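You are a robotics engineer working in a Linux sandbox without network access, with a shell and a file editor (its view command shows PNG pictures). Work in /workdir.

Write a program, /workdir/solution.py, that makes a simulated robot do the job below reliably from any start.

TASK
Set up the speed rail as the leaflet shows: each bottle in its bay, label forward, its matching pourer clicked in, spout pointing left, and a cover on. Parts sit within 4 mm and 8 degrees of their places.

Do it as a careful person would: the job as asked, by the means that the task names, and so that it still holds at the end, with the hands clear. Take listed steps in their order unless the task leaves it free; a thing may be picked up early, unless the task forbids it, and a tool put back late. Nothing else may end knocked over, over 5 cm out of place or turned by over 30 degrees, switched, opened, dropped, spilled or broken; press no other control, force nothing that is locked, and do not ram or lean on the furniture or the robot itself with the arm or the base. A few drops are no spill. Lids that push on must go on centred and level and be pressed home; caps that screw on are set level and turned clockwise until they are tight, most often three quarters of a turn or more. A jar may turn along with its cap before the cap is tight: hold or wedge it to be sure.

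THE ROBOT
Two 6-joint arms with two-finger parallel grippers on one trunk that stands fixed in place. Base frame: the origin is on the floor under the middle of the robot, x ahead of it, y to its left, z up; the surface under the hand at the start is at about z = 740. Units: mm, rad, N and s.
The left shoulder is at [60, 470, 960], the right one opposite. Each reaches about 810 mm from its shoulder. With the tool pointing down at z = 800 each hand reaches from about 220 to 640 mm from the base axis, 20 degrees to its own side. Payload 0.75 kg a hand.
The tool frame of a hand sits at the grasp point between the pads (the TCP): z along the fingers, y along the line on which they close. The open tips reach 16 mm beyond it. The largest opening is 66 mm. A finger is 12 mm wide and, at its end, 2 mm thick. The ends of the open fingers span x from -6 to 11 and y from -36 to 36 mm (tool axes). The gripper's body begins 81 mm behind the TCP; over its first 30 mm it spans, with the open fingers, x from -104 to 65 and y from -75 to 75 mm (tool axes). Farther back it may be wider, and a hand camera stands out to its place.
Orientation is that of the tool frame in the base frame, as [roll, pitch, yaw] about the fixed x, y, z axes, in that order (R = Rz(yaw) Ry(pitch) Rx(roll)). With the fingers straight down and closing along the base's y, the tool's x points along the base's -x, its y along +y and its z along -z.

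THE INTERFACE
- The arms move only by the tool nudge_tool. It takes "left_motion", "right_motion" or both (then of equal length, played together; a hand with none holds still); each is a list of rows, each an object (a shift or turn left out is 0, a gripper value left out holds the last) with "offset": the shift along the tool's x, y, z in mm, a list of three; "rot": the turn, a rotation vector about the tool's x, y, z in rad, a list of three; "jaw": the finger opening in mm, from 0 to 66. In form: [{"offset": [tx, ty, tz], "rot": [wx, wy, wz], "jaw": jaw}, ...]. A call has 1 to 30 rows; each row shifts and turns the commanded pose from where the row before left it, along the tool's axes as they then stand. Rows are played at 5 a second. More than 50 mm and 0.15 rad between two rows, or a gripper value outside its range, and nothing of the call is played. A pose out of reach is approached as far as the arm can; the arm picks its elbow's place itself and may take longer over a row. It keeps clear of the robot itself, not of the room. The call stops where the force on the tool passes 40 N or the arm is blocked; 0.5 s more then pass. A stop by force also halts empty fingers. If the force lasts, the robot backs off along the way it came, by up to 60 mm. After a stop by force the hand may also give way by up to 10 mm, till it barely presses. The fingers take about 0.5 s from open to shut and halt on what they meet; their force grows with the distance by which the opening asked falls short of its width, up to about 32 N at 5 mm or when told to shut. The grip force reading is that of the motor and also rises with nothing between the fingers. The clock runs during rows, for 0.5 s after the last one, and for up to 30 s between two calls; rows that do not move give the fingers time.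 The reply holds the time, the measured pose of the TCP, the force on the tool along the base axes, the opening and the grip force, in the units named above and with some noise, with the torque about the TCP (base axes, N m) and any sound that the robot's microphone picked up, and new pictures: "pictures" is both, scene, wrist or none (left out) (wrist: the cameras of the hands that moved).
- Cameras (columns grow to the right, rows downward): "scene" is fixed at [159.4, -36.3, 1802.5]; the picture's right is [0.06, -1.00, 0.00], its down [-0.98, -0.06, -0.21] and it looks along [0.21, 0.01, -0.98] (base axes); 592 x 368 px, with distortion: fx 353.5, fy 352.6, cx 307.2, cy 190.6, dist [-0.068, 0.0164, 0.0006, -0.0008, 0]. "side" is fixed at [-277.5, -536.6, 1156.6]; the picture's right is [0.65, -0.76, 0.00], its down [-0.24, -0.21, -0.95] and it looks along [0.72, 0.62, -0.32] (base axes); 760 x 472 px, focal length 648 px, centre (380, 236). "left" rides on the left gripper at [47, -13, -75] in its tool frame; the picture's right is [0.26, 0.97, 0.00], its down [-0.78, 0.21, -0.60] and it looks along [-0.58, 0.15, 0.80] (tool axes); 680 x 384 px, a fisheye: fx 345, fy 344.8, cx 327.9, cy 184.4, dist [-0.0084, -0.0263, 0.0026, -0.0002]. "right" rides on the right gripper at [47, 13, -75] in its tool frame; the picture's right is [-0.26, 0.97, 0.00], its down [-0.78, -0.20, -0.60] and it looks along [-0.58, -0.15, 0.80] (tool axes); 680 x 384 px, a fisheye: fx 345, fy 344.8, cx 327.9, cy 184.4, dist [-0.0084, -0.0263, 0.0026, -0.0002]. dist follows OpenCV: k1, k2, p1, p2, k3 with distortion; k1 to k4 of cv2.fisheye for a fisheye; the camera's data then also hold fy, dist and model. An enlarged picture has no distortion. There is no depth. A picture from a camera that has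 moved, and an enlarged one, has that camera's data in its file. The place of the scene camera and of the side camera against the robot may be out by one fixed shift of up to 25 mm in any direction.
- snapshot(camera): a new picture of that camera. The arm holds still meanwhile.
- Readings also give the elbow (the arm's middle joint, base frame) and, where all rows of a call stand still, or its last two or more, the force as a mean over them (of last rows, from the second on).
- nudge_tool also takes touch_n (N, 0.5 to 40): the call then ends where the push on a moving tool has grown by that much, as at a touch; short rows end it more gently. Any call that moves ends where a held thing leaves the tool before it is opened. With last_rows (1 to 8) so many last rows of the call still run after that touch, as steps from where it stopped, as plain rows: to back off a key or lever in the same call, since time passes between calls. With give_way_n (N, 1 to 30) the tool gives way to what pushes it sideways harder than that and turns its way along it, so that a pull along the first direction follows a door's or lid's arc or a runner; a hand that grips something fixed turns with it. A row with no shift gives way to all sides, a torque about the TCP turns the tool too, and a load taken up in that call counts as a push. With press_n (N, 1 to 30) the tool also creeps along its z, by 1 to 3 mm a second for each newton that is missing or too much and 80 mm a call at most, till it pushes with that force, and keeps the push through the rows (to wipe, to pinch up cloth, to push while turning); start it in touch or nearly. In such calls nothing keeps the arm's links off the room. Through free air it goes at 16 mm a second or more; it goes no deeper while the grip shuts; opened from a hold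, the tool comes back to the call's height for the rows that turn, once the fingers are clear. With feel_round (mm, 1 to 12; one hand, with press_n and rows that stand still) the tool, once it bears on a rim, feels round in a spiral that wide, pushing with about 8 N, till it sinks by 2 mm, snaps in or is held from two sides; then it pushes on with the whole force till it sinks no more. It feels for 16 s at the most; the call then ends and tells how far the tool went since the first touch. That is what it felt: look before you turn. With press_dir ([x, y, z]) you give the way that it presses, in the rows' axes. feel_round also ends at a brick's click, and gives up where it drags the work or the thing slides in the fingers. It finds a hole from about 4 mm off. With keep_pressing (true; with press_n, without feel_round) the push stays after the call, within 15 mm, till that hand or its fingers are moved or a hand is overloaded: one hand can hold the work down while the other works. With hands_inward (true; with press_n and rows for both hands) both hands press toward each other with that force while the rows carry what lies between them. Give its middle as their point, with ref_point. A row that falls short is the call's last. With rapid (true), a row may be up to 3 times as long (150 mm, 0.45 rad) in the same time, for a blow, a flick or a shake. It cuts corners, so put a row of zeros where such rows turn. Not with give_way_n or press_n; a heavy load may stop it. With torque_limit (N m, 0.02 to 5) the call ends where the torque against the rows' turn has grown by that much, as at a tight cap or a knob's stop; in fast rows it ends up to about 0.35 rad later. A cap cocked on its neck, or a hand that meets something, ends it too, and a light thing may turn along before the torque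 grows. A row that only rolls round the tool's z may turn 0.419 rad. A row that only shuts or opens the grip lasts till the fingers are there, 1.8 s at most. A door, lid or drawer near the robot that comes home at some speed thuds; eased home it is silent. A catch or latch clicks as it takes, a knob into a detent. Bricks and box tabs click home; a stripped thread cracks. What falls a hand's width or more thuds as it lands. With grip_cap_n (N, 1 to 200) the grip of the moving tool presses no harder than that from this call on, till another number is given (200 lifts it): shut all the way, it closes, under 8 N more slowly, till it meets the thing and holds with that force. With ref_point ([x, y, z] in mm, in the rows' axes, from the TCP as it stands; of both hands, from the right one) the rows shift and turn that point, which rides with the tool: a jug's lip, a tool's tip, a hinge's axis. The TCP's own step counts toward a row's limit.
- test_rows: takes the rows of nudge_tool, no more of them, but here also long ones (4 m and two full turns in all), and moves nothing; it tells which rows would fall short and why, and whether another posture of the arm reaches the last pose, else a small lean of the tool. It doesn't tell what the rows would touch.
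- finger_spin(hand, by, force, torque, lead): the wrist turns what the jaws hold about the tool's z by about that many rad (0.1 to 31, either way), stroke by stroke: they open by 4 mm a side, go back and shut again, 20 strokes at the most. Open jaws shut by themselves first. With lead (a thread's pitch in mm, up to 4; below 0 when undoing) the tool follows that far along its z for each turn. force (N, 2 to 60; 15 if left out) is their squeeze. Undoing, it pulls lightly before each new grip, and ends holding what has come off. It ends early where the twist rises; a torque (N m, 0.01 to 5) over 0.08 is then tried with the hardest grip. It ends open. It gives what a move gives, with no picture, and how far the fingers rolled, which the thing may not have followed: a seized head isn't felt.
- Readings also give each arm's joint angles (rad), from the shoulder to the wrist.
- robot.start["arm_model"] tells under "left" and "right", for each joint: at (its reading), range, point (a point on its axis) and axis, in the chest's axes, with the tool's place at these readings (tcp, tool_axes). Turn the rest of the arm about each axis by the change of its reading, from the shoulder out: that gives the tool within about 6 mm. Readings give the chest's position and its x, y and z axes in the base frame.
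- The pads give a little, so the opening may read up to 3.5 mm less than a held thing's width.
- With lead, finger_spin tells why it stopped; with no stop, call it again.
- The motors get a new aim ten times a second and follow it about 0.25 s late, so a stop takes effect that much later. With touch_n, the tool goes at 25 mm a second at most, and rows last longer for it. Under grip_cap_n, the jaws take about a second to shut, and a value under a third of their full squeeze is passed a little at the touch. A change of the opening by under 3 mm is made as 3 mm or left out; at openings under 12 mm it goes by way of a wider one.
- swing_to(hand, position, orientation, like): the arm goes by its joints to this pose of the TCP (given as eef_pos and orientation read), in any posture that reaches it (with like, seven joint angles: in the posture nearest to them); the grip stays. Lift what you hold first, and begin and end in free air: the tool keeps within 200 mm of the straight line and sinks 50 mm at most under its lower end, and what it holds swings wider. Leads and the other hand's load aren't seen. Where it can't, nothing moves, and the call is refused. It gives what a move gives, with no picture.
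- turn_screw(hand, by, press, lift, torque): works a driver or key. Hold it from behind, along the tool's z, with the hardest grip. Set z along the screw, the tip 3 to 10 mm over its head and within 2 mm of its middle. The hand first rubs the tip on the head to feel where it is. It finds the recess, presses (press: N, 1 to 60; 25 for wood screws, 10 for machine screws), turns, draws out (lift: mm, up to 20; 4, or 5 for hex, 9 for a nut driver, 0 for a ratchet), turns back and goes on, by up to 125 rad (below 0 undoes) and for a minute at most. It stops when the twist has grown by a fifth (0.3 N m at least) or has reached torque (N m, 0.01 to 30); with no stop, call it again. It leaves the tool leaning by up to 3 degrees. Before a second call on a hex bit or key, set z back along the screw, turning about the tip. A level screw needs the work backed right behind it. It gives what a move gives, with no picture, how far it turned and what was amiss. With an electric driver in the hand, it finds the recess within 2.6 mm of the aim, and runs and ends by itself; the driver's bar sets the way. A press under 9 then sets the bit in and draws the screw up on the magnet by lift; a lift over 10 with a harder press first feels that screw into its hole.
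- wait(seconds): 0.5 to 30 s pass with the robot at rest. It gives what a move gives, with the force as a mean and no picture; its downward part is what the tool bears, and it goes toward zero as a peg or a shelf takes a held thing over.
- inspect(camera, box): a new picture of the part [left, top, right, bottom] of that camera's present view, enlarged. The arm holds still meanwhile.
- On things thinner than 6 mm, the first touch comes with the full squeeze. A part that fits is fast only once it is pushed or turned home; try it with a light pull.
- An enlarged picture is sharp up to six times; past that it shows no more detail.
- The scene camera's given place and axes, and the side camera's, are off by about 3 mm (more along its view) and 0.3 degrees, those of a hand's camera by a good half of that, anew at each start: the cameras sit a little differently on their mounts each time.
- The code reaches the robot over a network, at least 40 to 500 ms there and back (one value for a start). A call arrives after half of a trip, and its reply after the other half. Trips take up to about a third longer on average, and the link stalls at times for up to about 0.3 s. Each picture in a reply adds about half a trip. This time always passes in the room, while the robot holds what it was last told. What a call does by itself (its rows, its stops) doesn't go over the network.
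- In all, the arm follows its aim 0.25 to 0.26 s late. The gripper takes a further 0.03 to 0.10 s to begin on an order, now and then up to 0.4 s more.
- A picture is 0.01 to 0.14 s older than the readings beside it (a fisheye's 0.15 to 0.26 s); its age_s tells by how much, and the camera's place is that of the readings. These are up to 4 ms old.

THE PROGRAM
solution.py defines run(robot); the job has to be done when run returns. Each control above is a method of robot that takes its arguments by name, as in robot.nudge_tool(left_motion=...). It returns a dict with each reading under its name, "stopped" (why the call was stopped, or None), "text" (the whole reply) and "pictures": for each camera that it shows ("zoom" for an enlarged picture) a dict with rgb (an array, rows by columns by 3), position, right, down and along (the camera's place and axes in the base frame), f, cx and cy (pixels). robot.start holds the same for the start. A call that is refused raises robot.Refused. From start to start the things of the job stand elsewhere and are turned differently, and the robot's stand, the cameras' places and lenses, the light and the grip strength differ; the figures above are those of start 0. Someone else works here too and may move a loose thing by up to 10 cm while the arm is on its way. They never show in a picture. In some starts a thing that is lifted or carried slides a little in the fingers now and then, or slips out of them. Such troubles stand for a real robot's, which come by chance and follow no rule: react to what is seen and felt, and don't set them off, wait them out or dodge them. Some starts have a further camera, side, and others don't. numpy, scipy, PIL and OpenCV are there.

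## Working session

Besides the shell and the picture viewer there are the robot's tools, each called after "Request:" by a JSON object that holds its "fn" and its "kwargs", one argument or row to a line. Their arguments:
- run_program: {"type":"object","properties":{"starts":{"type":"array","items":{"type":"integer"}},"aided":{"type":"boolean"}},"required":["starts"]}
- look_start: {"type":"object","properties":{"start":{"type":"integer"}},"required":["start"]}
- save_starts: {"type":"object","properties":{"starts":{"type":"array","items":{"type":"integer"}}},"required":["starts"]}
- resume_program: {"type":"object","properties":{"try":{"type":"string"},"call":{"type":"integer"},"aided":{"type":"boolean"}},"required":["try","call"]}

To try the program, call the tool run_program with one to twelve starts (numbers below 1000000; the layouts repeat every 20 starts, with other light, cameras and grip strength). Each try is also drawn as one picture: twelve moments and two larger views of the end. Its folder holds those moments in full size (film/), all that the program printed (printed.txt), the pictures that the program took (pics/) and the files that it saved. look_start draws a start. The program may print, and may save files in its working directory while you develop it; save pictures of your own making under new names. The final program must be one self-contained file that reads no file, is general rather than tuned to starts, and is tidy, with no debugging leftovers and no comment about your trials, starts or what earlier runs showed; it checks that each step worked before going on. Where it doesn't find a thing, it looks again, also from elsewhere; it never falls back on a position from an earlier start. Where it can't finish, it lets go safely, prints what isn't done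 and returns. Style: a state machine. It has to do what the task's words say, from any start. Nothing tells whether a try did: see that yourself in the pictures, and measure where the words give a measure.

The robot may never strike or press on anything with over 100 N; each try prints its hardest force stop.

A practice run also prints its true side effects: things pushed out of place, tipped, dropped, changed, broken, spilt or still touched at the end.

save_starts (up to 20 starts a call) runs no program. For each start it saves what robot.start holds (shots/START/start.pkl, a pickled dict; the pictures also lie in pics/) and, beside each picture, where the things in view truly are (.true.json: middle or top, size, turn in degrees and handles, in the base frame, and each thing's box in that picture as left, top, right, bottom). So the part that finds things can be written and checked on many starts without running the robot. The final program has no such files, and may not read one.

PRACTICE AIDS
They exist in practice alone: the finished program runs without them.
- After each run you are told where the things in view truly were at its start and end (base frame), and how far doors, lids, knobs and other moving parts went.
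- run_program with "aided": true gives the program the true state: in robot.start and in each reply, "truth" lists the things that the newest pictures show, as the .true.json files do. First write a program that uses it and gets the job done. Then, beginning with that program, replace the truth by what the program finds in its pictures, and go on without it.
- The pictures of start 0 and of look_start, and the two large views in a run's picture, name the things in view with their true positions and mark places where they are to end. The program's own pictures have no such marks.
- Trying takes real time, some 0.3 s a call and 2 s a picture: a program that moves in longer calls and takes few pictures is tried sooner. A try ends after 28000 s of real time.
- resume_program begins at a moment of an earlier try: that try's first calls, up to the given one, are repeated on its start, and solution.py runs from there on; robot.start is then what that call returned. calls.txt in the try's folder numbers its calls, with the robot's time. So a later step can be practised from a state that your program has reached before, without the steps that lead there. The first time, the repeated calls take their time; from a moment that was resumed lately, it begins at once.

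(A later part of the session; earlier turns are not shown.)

View /workdir/dev/a.png

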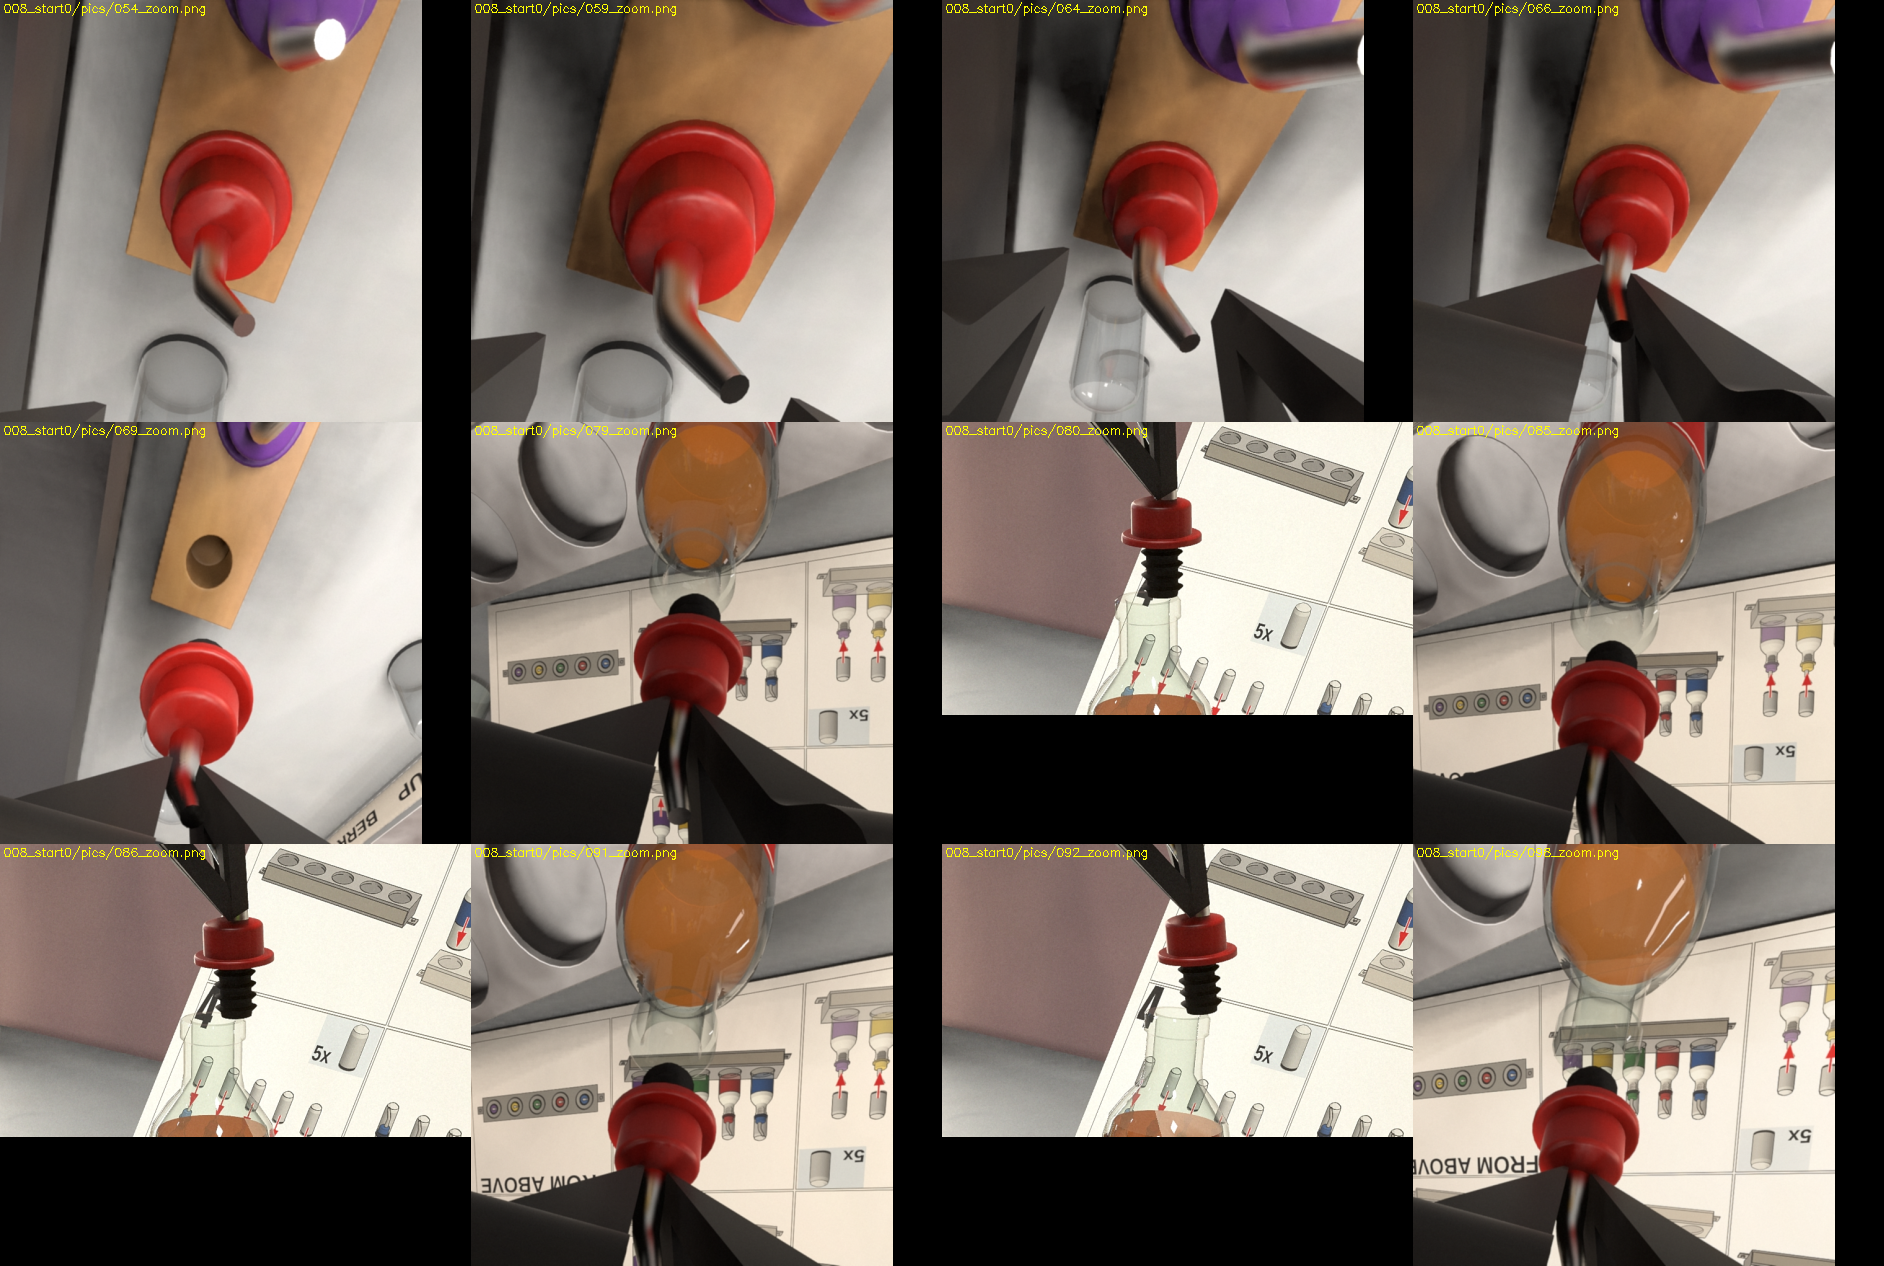

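```bash
cd /workdir; ls . dev runs; cat dev/base.py
```

```text
.:
dev
pics
runs
shots
solution.py
start0

dev:
a.png
b.png
base.py
cal_004_start0.pkl
cal_004_start4.pkl
e1.py
e2.py
e3.py
e4.py
e5.py
e6.py
fit1.py
fit2.py
leaf.py
leafT.png
plot.py
pnp.py
t.py
v.py

runs:
002_start2
003_start0
004_start0
004_start4
005_start0
006_start0
007_start0
008_start0
import math, time, pickle
import numpy as np, cv2
from scipy.spatial.transform import Rotation as Rot
np.set_printoptions(precision=2, suppress=True, linewidth=200)

def rpy(o): return Rot.from_euler('xyz', o).as_matrix()
def rotvec(v): return Rot.from_rotvec(v).as_matrix()
def logrot(R): return Rot.from_matrix(R).as_rotvec()
def rz(a): return rotvec([0,0,a])
def tool_axes(az, lean):
    """fingers down, leaned by `lean` so that they point towards azimuth az; camera on the near side"""
    return rz(az) @ rotvec([0,-lean,0]) @ np.diag([-1.,1,-1])

def project(pic, P):
    P=np.atleast_2d(np.asarray(P,float))-pic['position']
    x=P@pic['right']; y=P@pic['down']; z=P@pic['along']
    f=pic['f']; fy=pic.get('fy',f); m=pic.get('model')
    if m=='fisheye':
        r=np.hypot(x,y); t=np.arctan2(r,z); k=pic['dist']
        d=t*(1+k[0]*t**2+k[1]*t**4+k[2]*t**6+k[3]*t**8)/np.maximum(r,1e-9)
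        u,v=x*d,y*d
    else:
        u,v=x/z,y/z
        if m=='radial':
            k1,k2,p1,p2,k3=pic['dist']; r2=u*u+v*v; s=1+k1*r2+k2*r2**2+k3*r2**3
            u,v=u*s+2*p1*u*v+p2*(r2+2*u*u), v*s+p1*(r2+2*v*v)+2*p2*u*v
    return np.stack([f*u+pic['cx'],fy*v+pic['cy']],-1)

class Dev:
    def __init__(s, robot):
        s.f=open('out.txt','w'); s.r=robot; s.last=robot.start; s.log=[]; s.cmd={h:s.pose(h) for h in ('left','right')}
    def say(s,*a): print(*a,file=s.f,flush=True)
    def pose(s,h): return np.array(s.last[h+'_eef_pos'],float), rpy(s.last[h+'_orientation'])
    def call(s,name,tag='',**k):
        o=getattr(s.r,name)(**k)
        if 'left_eef_pos' in o: s.last=o
        s.log.append((name,tag,k,o)); return o
    def rows(s,h,p,R,jaw=None,step=35,astep=0.12,n=None):
        p0,R0=s.cmd[h]; p=np.asarray(p,float)
        w=logrot(R0.T@R)
        if n is None: n=max(1,int(math.ceil(max(np.linalg.norm(p-p0)/step,np.linalg.norm(w)/astep))))
        out=[]
        for i in range(n):
            Ri=R0@rotvec(w*i/n)
            row={'offset':[float(x) for x in Ri.T@(p-p0)/n],'rot':[float(x) for x in w/n]}
            if jaw is not None: row['jaw']=jaw
            out.append(row)
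        s.cmd[h]=(p,R)
        return out
    def go(s,h,p,R,jaw=None,step=35,astep=0.12,tag='',**k):
        rows=s.rows(h,p,R,jaw,step,astep)
        for i in range(0,len(rows),30):
            o=s.call('nudge_tool',tag,**{h+'_motion':rows[i:i+30]},**k)
        q,Q=s.pose(h)
        s.say(h,tag,'to',np.asarray(p,float),'err',q-p,np.degrees(logrot(Q@R.T)),'F',o[h+'_contact_force'],'w',o[h+'_gripper_width'],'t',o['time_s'],o['stopped'])
        return o
    def zoom(s,cam,P,half,tag=''):
        pic=s.r.start['pictures'][cam]
        u,v=project(pic,P)[0]; H,W=pic['rgb'].shape[:2]
        hw=half; hh=half*H/W
        u=min(max(u,hw),W-hw); v=min(max(v,hh),H-hh)
        return s.call('inspect',tag,camera=cam,box=[int(u-hw),int(v-hh),int(u+hw),int(v+hh)])
    def save(s):
        pickle.dump((s.r.start,s.log),open('log.pkl','wb'))

SIDE={'left':1,'right':-1}
LIM=np.array([[-3.054,3.054],[-1.815,1.2217],[0.035,3.107],[-3.054,3.054],[-1.8326,2.199],[-3.054,3.054]])
def ry(a):
    c,s=math.cos(a),math.sin(a); return np.array([[c,0,s],[0,1,0],[-s,0,c]])
def rz(a):
    c,s=math.cos(a),math.sin(a); return np.array([[c,-s,0],[s,c,0],[0,0,1]])
def joints(o,h):
    q=o[h+'_joint angles']; return np.array([q[0],q[1],q[3],q[4],q[5],q[6]],float)
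def fk(h,q,full=False):
    s=-SIDE[h]; p=np.array([60.,470*SIDE[h],960]); P=[];A=[]
    R=np.eye(3); P.append(p);A.append(s*R[:,2]); R=rz(s*q[0])
    P.append(p);A.append(R[:,1]); R=R@ry(q[1]); p=p+R@[59.55,0,300]
    P.append(p);A.append(R[:,1]); R=R@ry(q[2]); p=p+R@[0,0,300]
    P.append(p);A.append(s*R[:,2]); R=R@rz(s*q[3])
    P.append(p);A.append(R[:,1]); R=R@ry(q[4])
    P.append(p);A.append(s*R[:,2]); R=R@rz(s*q[5]); p=p+R@[0,0,199.7]
    return (p,R,np.array(P),np.array(A)) if full else (p,R)
def ik(h,p,R):
    s=-SIDE[h]; w=np.asarray(p,float)-199.7*R[:,2]-[60,470*SIDE[h],960]
    az=math.atan2(w[1],w[0]); r=math.hypot(w[0],w[1]); d=math.hypot(r,w[2])
    L=math.hypot(59.55,300); b=math.atan2(59.55,300)
    c=(d*d-L*L-300**2)/(2*L*300)
    if abs(c)>1: return None
    e=math.acos(c); q1=math.atan2(r,w[2])-math.atan2(300*math.sin(e),L+300*math.cos(e))-b; q2=e+b
    M=(rz(az)@ry(q1+q2)).T@R
    q4=math.acos(min(1,max(-1,M[2,2]))); a3=math.atan2(M[1,2],M[0,2]); a5=math.atan2(M[2,1],-M[2,0])
    q=np.array([s*az,q1,q2,s*a3,q4,s*a5])
    if (q<LIM[:,0]).any() or (q>LIM[:,1]).any(): return None
    return q
def rays(pic,uv):
    uv=np.atleast_2d(np.asarray(uv,float)); f=pic['f']; fy=pic.get('fy',f); m=pic.get('model')
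    x=(uv[:,0]-pic['cx'])/f; y=(uv[:,1]-pic['cy'])/fy
    if m=='fisheye':
        k=pic['dist']; d=np.hypot(x,y); t=d.copy()
        for _ in range(8): t=d/(1+k[0]*t**2+k[1]*t**4+k[2]*t**6+k[3]*t**8)
        s=np.sin(t)/np.maximum(d,1e-9); D=np.stack([x*s,y*s,np.cos(t)],-1)
    else:
        u,v=x,y
        if m=='radial':
            k1,k2,p1,p2,k3=pic['dist']
            for _ in range(8):
                r2=u*u+v*v; s=1+k1*r2+k2*r2**2+k3*r2**3
                u,v=(x-2*p1*u*v-p2*(r2+2*u*u))/s,(y-p1*(r2+2*v*v)-2*p2*u*v)/s
        D=np.stack([u,v,np.ones_like(u)],-1); D/=np.linalg.norm(D,axis=1)[:,None]
    return D@np.array([pic['right'],pic['down'],pic['along']])

CAL={0:dict(sh=[-12.52,3.95,4.96],W=[-0.12,0.35,-0.45],left=([-0.99,-0.33,-0.08,1.21,0.72,-3.93],[-1.65,-1.24,-0.3],[.07,.07,.01]),right=([-0.08,0.03,-0.46,1.52,-1.38,-1.47],[.68,-.26,-.21],[-.17,-.11,0])),
     4:dict(sh=[2.89,-7.98,8.6],W=[-0.31,-0.28,0.51],left=([0.44,0.48,-0.34,0.41,-0.96,-0.89],[.03,-1.43,-2.79],[-.2,-.03,0]),right=([1.11,0.78,-0.37,-4.57,0.59,3.34],[-1.31,.04,.05],[.23,-.06,.01]))}
def moved(pic,D,a,b):
    out=dict(pic); out['position']=b+D@(pic['position']-a)
    for k in ('right','down','along'): out[k]=D@pic[k]
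    return out
def true_scene(pic,c):
    C=np.array([450,0,800.]); return moved(pic,rotvec(np.radians(c['W'])).T,C+c['sh'],C)
def exact_q(o,h):
    q=joints(o,h); p,R,P,A=fk(h,q,True); J=np.vstack([np.cross(A,p-P).T,200*A.T])
    return q+np.linalg.lstsq(np.vstack([J,np.eye(6)*100]),np.r_[o[h+'_eef_pos']-p,200*logrot(rpy(o[h+'_orientation'])@R.T),np.zeros(6)],rcond=None)[0]
def true_tool(o,h,c): return fk(h,exact_q(o,h)+np.radians(c[h][0]))
def true_wrist(pic,o,h,c):
    p,R=true_tool(o,h,c); p=p+R@c[h][1]; R=R@rotvec(np.radians(c[h][2]))
    return moved(pic,R@rpy(o[h+'_orientation']).T,np.array(o[h+'_eef_pos']),p)
def ortho(pic,p,u,v,ur,vr,S=4,grid=10,gain=1):
    us,vs=np.meshgrid(np.arange(ur[0],ur[1],1/S),np.arange(vr[0],vr[1],1/S))
    P=np.array(p)+us.reshape(-1,1)*np.array(u)+vs.reshape(-1,1)*np.array(v)
    uv=project(pic,P).astype(np.float32).reshape(us.shape+(2,))-.5
    im=np.clip(cv2.remap(pic['rgb'],uv[...,0],uv[...,1],cv2.INTER_CUBIC)*float(gain),0,255).astype(np.uint8)
    if grid:
        o=im.copy()
        for a in range(-(-ur[0]//grid)*grid,ur[1],grid): x=int((a-ur[0])*S); cv2.line(o,(x,0),(x,im.shape[0]),(255,255,0),1); cv2.putText(o,str(a),(x+1,10),0,.33,(0,255,255))
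        for a in range(-(-vr[0]//grid)*grid,vr[1],grid): y=int((a-vr[0])*S); cv2.line(o,(0,y),(im.shape[1],y),(255,255,0),1); cv2.putText(o,str(a),(0,y-1),0,.33,(0,255,255))
        im=cv2.addWeighted(im,.45,o,.55,0)
    return im

class Hand:
    def __init__(s,d,h,c):
        s.d=d; s.h=h; s.c=c; s.off=np.radians(c[h][0]); s.bias=np.zeros(3)
    def true(s): return true_tool(s.d.last,s.h,s.c)
    def read(s,p,R): return fk(s.h,ik(s.h,p,R)-s.off)
    def send(s,rows,tag,**k):
        for i in range(0,len(rows),30):
            o=s.d.call('nudge_tool',tag,**{s.h+'_motion':rows[i:i+30]},**k)
        return o
    def rep(s,tag,p,R,o):
        P,Q=s.true(); h=s.h
        s.d.say(tag,'err',P-p,np.degrees(logrot(Q@R.T)),'bias',s.bias,'F',o[h+'_contact_force'],'w',o[h+'_gripper_width'],o[h+'_grasp_force'],'t',o['time_s'],o['stopped'],[l for l in o['text'].split('\n') if not l.startswith(('left','right','chest','time'))] or '')
    def go(s,p,R,jaw=None,step=35,tag='',settle=0,**k):
        p=np.asarray(p,float); pr,Rr=s.read(p,R)
        o=s.send(s.d.rows(s.h,pr+s.bias,Rr,jaw,step),tag,**k); s.rep(tag,p,R,o)
        for i in range(settle):
            e=p-s.true()[0]
            if np.abs(e).max()<0.8: break
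            s.bias=s.bias+e; o=s.send(s.d.rows(s.h,pr+s.bias,Rr,jaw,step),tag); s.rep('  settle',p,R,o)
        return o
    def jaw(s,w,**k):
        o=s.send([{'jaw':w},{},{}],'jaw',**k); s.rep('jaw',*s.true(),o); return o
    def look(s,P,half,tag):
        R0=rpy(s.d.r.start[s.h+'_orientation']); p0=np.array(s.d.r.start[s.h+'_eef_pos'])
        pic=moved(s.d.r.start['pictures'][s.h],s.d.pose(s.h)[1]@R0.T,p0,s.d.pose(s.h)[0]); pic=true_wrist(pic,s.d.last,s.h,s.c)
        u,v=project(pic,P)[0]; u=min(max(u,half),680-half); v=min(max(v,20),364); hv=min(half,v,384-v)
        o=s.d.call('inspect',tag,camera=s.h,box=[int(u-half),int(v-hv),int(u+half),int(v+hv)])
        o['true']=true_wrist(o['pictures']['zoom'],s.d.last,s.h,s.c); o['tool']=s.true()
        s.d.say('   look',tag,[(t['name'],t['centre'],t['yaw'],t['tilt']) for t in o.get('truth',[]) if np.linalg.norm((np.array(t['centre'])-P)[:2])<30])
        return o
```

```bash
cd /workdir; cat dev/e5.py dev/e6.py; cat dev/v.py; cat dev/fit2.py; cat shots/0/pics/000_scene.true.json | head -c 3500
```

```text
def run(robot):
    d=Dev(robot); H=Hand(d,'left',CAL[0]); Z=np.array([0,0,1.]); rad=math.radians
    d.go('right',[200,-620,1100],tool_axes(0.0,0.0))
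    try:
        G=np.array([3,0,6.]); lean=rad(35)
        b=np.array([412,362,886.]); R=tool_axes(rad(70),lean); p=b-R@G
        H.go([330,200,1020],tool_axes(0.3,lean),jaw=55)
        H.go(p-R[:,2]*120,R,tag='far'); H.look(b-Z*66,130,'bottle')
        H.go(p-R[:,2]*50,R,tag='pre',settle=2); H.look(b-Z*66,170,'bottle')
        H.go(p,R,tag='at',step=15,settle=3); H.look(b-Z*50,200,'bottle')
        H.jaw(0); H.look(b-Z*50,200,'bottle'); d.zoom('side',b-Z*40,63,'side')
        H.bias=Z*6; H.go(p+Z*40,R,step=10,tag='lift'); H.look(b-Z*10,200,'bottle')
        H.go(p+Z*110,R,step=20,tag='lift')
        bay=np.array([463.3,129,886+2.]); R2=tool_axes(rad(-43),lean); p2=bay-R2@G
        H.go(p2+Z*110,R2,step=25,tag='over')
        H.go(p2+Z*55,R2,step=15,tag='low',settle=4); H.look(bay-Z*20,200,'held'); d.zoom('side',bay-Z*50,63,'side')
        H.go(p2+Z*25,R2,step=4,tag='in');d.zoom('side',bay-Z*70,63,'side')
        H.go(p2+Z*5,R2,step=4,tag='in')
        for k in (0,4,8,12,16): H.go(p2-Z*k,R2,step=4,tag='in')
        H.look(bay-Z*50,200,'held')
        H.jaw(50); H.look(bay-Z*50,200,'stand')
        H.bias=0*Z; H.go(p2-R2[:,2]*70,R2,step=15,tag='out'); H.look(bay-Z*50,170,'stand'); H.look(bay,60,'neck')
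        H.go(p2-R2[:,2]*70+Z*60,R2,tag='out')
    finally: d.save()
def run(robot):
    d=Dev(robot); H=Hand(d,'left',CAL[0]); Z=np.array([0,0,1.]); rad=math.radians
    o=d.call('snapshot',camera='left'); robot.start['pictures']=dict(o['pictures']); robot.start['pictures']['side']=d.call('snapshot',camera='side')['pictures']['side'];robot.start['pictures']['scene']=d.call('snapshot',camera='scene')['pictures']['scene']
    try:
        G=np.array([3,0,10.]); lean=rad(20)
        b=np.array([222,23,783.]); R=tool_axes(rad(-85),lean); p=b-R@G
        H.go([300,100,1000],R,jaw=40)
        H.go(p-R[:,2]*120,R,tag='far'); H.look(b,80,'pourer')
        H.go(p+Z*55,R,tag='pre',settle=2); H.look(b,100,'pourer')
        H.go(p,R,tag='at',step=10,settle=2); H.look(b+Z*8,150,'pourer')
        H.jaw(0); H.look(b+Z*8,150,'pourer')
        H.bias=H.bias*[1,1,0]+Z*6; H.go(p+Z*40,R,step=5,tag='lift'); H.look(b,150,'held')
        H.go(p+Z*190,R,step=30,tag='lift')
        m=np.array([463,126.5,904+11.]); R2=tool_axes(rad(-35),lean); p2=m-R2@G
        H.bias=0*Z; H.go(p2+Z*60,R2,step=25,tag='over')
        H.go(p2+Z*32,R2,step=8,tag='low',settle=4); H.look(m+Z*20,170,'held'); d.zoom('side',m+Z*10,63,'side')
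        for k in (24,18,12,6,0,-6,-12,-18,-24,-30): 
            o=H.go(p2+Z*k,R2,step=2,tag=f'in{k}')
            if k in (12,-6): H.look(m,170,'held');d.zoom('side',m+Z*10,63,'side')
            if 'click' in o['text']: break
        H.look(m,170,'held'); d.zoom('side',m+Z*10,63,'side')
        H.go(p2+Z*5,R2,step=5,tag='relax')
        H.jaw(45); H.bias=0*Z; H.go(p2+Z*70,R2,step=15,tag='out'); H.look(m,100,'stand');d.zoom('side',m+Z*10,63,'side')
        # cover
        lean=rad(30); b=np.array([320,92,790.]); R=tool_axes(rad(-56),lean); G=np.array([3,0,6.]); p=b-R@G
        H.go(p+Z*190,R,jaw=55); H.go(p+Z*100,R,tag='far'); H.look(b-Z*20,90,'cover')
        H.go(p+Z*40,R,tag='pre',settle=2); H.look(b-Z*20,130,'cover')
        H.go(p,R,tag='at',step=10,settle=2)
        H.jaw(0,grip_cap_n=12); H.jaw(0); H.look(b-Z*20,170,'cover')
        H.bias=H.bias*[1,1,0]+Z*6; H.go(p+Z*40,R,step=8,tag='lift'); H.look(b-Z*0,170,'held')
        H.go(p+Z*240,R,step=30,tag='lift')
        m=np.array([463,126.5,907+50.]); R2=tool_axes(rad(-35),lean); p2=m-R2@G
        H.bias=0*Z; H.go(p2+Z*75,R2,step=25,tag='over')
        H.go(p2+Z*62+[0,5,0],R2,step=8,tag='low',settle=3); H.look(m+Z*20,170,'held'); d.zoom('side',m+Z*10,63,'side')
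        H.go(p2+Z*45+[0,5,0],R2,step=4,tag='in')
        H.go(p2+Z*25,R2,step=4,tag='in',settle=2); H.look(m-Z*20,170,'held'); d.zoom('side',m-Z*10,63,'side')
        for k in (15,8,2,-4,-10): H.go(p2+Z*k,R2,step=3,tag=f'in{k}')
        H.look(m-Z*30,170,'held'); d.zoom('side',m-Z*20,63,'side')
        H.jaw(55); H.bias=0*Z; H.go(p2-R2[:,2]*70,R2,step=15,tag='out'); H.look(m-Z*20,110,'stand');d.zoom('side',m-Z*20,63,'side')
        H.go([250,400,1100],tool_axes(0,0)); d.zoom('scene',m,49)
    finally: d.save()
import sys, cv2, numpy as np
# usage: v.py out scale files...
def sheet(out, files, scale=1, cols=2, crop=None):
    ims=[]
    for f in files:
        im=cv2.imread(f)
        if crop: im=im[crop[1]:crop[3],crop[0]:crop[2]]
        im=cv2.resize(im,None,fx=scale,fy=scale,interpolation=cv2.INTER_CUBIC if scale>1 else cv2.INTER_AREA)
        cv2.putText(im,f[-28:],(3,12),cv2.FONT_HERSHEY_SIMPLEX,0.4,(0,255,255),1)
        ims.append(im)
    h=max(i.shape[0] for i in ims); w=max(i.shape[1] for i in ims)
    rows=(len(ims)+cols-1)//cols
    S=np.zeros((rows*h,cols*w,3),np.uint8)
    for k,i in enumerate(ims):
        S[k//cols*h:k//cols*h+i.shape[0],k%cols*w:k%cols*w+i.shape[1]]=i
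    cv2.imwrite(out,S)
if __name__=='__main__':
    import argparse
    a=argparse.ArgumentParser(); a.add_argument('out'); a.add_argument('files',nargs='+'); a.add_argument('-s',type=float,default=1); a.add_argument('-c',type=int,default=2); a.add_argument('--crop',default=None)
    a=a.parse_args()
    sheet(a.out,a.files,a.s,a.c,[int(x) for x in a.crop.split(',')] if a.crop else None)
import sys; sys.path.insert(0,'/workdir/dev')
from base import *
from scipy.optimize import least_squares
C=np.array([450,0,800.])
def gtorque(h,q,load=0):
    p,R,P,A=fk(h,q,True)
    M=[(0.8,(P[1]+P[2])/2+[0,0,0],1),(0.33,P[2]+(P[3]-P[2])*.35,2),(0.41,P[2]+(P[3]-P[2])*.85,3),(0.115,P[4]+R[:,2]*35,4),(0.7,p+R@[-25,0,-95],5),(load,p,5)]
    return np.array([sum(np.cross(c-P[j],[0,0,-9.81*m])@A[j] for m,c,k in M if k>=j) for j in range(6)])/1000
for run in sys.argv[1:]:
  D=pickle.load(open(f'dev/cal_{run}.pkl','rb'))
  for mode in ('plain','sag'):
    def res(x,show=False):
        W=rotvec(x[3:6]); out=[]
        for d in D:
            y=x[6:30] if d['h']=='left' else x[30:54]
            t=d.setdefault('t',gtorque(d['h'],d['q']))
            p,R,P,A=fk(d['h'],d['q'],True); J=np.vstack([np.cross(A,p-P).T,A.T])
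            q=d['q']+np.linalg.lstsq(np.vstack([J*np.r_[1,1,1,200,200,200][:,None],np.eye(6)*100]),np.r_[d['p']-p,200*logrot(d['R']@R.T),np.zeros(6)],rcond=None)[0]
            p,R=fk(d['h'],q+y[:6]+(y[12:18]*t+y[18:24]*np.tanh(t/0.05))*(mode=='sag'))
            p=p+R@y[6:9]; R=R@rotvec(y[9:12])
            out.append(np.r_[(C+x[:3]+W@(p-C)-d['P'])/.3,logrot(W@R@d['Q'].T)/.001])
        out=np.array(out)
        if show: return out
        s=np.r_[[.01]*3,[.07]*3,[2]*3,[.004]*3,[.01]*6,[.01]*6]
        return np.r_[out.ravel(),x[:3]/20,x[3:6]/.006,x[6:30]/s,x[30:]/s]
    x=np.zeros(54)
    for it in range(2):
        r0=res(x); J=np.array([(res(x+e*1e-5)-r0)/1e-5 for e in np.eye(54)]).T; x=x-np.linalg.lstsq(J,r0,rcond=None)[0]
    o=res(x,True)
    print(run,mode,'world',x[:3],np.degrees(x[3:6]),'rms',o.std(0)*np.r_[[.3]*3,[.0573]*3])
    for y in (x[6:30],x[30:]): print('   ',np.degrees(y[:6]),y[6:9],np.degrees(y[9:12]),np.degrees(y[12:18]),np.degrees(y[18:24]))
{"time_s": 0.0, "things": [{"name": "gin batch bottle", "centre": [605.0, -235.0, 820.0], "size": [56.0, 56.0, 160.0], "yaw": -22.0, "tilt": 0, "foot_top_z": [740.0, 900.0], "box": [366, 105, 391, 139]}, {"name": "dust cover", "centre": [318.0, 90.0, 771.0], "size": [33.0, 33.0, 62.0], "yaw": 146.0, "tilt": 0, "foot_top_z": [740.0, 802.0], "box": [257, 207, 271, 220]}, {"name": "rum batch bottle", "centre": [412.0, 362.0, 820.0], "size": [56.0, 56.0, 160.0], "yaw": 23.0, "tilt": 0, "foot_top_z": [740.0, 900.0], "box": [155, 161, 178, 179]}, {"name": "dust cover", "centre": [365.0, 7.0, 771.0], "size": [33.0, 33.0, 62.0], "yaw": 121.0, "tilt": 0, "foot_top_z": [740.0, 802.0], "box": [288, 192, 299, 206]}, {"name": "lime batch bottle", "centre": [356.0, -255.0, 820.0], "size": [56.0, 56.0, 160.0], "yaw": -109.0,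 "tilt": 0, "foot_top_z": [740.0, 900.0]}, {"name": "dust cover", "centre": [250.0, -121.0, 771.0], "size": [33.0, 33.0, 62.0], "yaw": 132.0, "tilt": 0, "foot_top_z": [740.0, 802.0], "box": [329, 234, 342, 246]}, {"name": "syrup batch bottle", "centre": [514.0, 360.0, 820.0], "size": [56.0, 56.0, 160.0], "yaw": -89.0, "tilt": 0, "foot_top_z": [740.0, 900.0], "box": [162, 125, 194, 156]}, {"name": "dust cover", "centre": [228.0, -62.0, 771.0], "size": [33.0, 33.0, 62.0], "yaw": -92.0, "tilt": 0, "foot_top_z": [740.0, 802.0], "box": [309, 240, 321, 253]}, {"name": "berry batch bottle", "centre": [285.0, 402.0, 820.0], "size": [56.0, 56.0, 160.0], "yaw": 71.0, "tilt": 0, "foot_top_z": [740.0, 900.0], "box": [144, 211, 171, 228]}, {"name": "dust cover", "centre": [271.0, -252.0, 771.0], "size": [33.0, 33.0, 62.0], "yaw": -16.0, "tilt": 0, "foot_top_z": [740.0, 802.0], "box": [374, 229, 388, 242]}, {"name": "blue pourer", "centre": [220.0, 125.0, 789.0], "size": [34.0, 34.0, 81.0], "yaw": -60.0, "tilt": 0, "foot_top_z": [748.0, 829.0], "box": [242, 239, 256, 252]}, {"name": "red pourer", "centre": [221.0, 21.0, 789.0], "size": [34.0, 34.0, 81.0], "yaw": -140.0, "tilt": 0, "foot_top_z": [748.0, 829.0], "box": [280, 241, 291, 253]}, {"name": "green pourer", "centre": [219.0, 229.0, 789.0], "size": [34.0, 34.0, 81.0], "yaw": -15.0, "tilt": 0, "foot_top_z": [748.0, 829.0], "box": [206, 237, 220, 250]}, {"name": "yellow pourer", "centre": [220.0, 177.0, 789.0], "size": [34.0, 34.0, 81.0], "yaw": -90.0, "tilt": 0, "foot_top_z": [748.0, 829.0], "box": [223, 238, 237, 251]}, {"name": "purple pourer", "centre": [220.0, 73.0, 789.0], "size": [34.0, 34.0, 81.0], "yaw": -110.0, "tilt": 0, "foot_top_z": [748.0, 829.0], "box": [262, 240, 273, 253]}, {"name": "pourer block", "centre": [220.0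, 125.0, 756.0], "size": [256.0, 44.0, 32.0], "yaw": -90.0, "tilt": 0, "foot_top_z": [740.0, 772.0], "box": [205, 236, 295, 256]}]}
```

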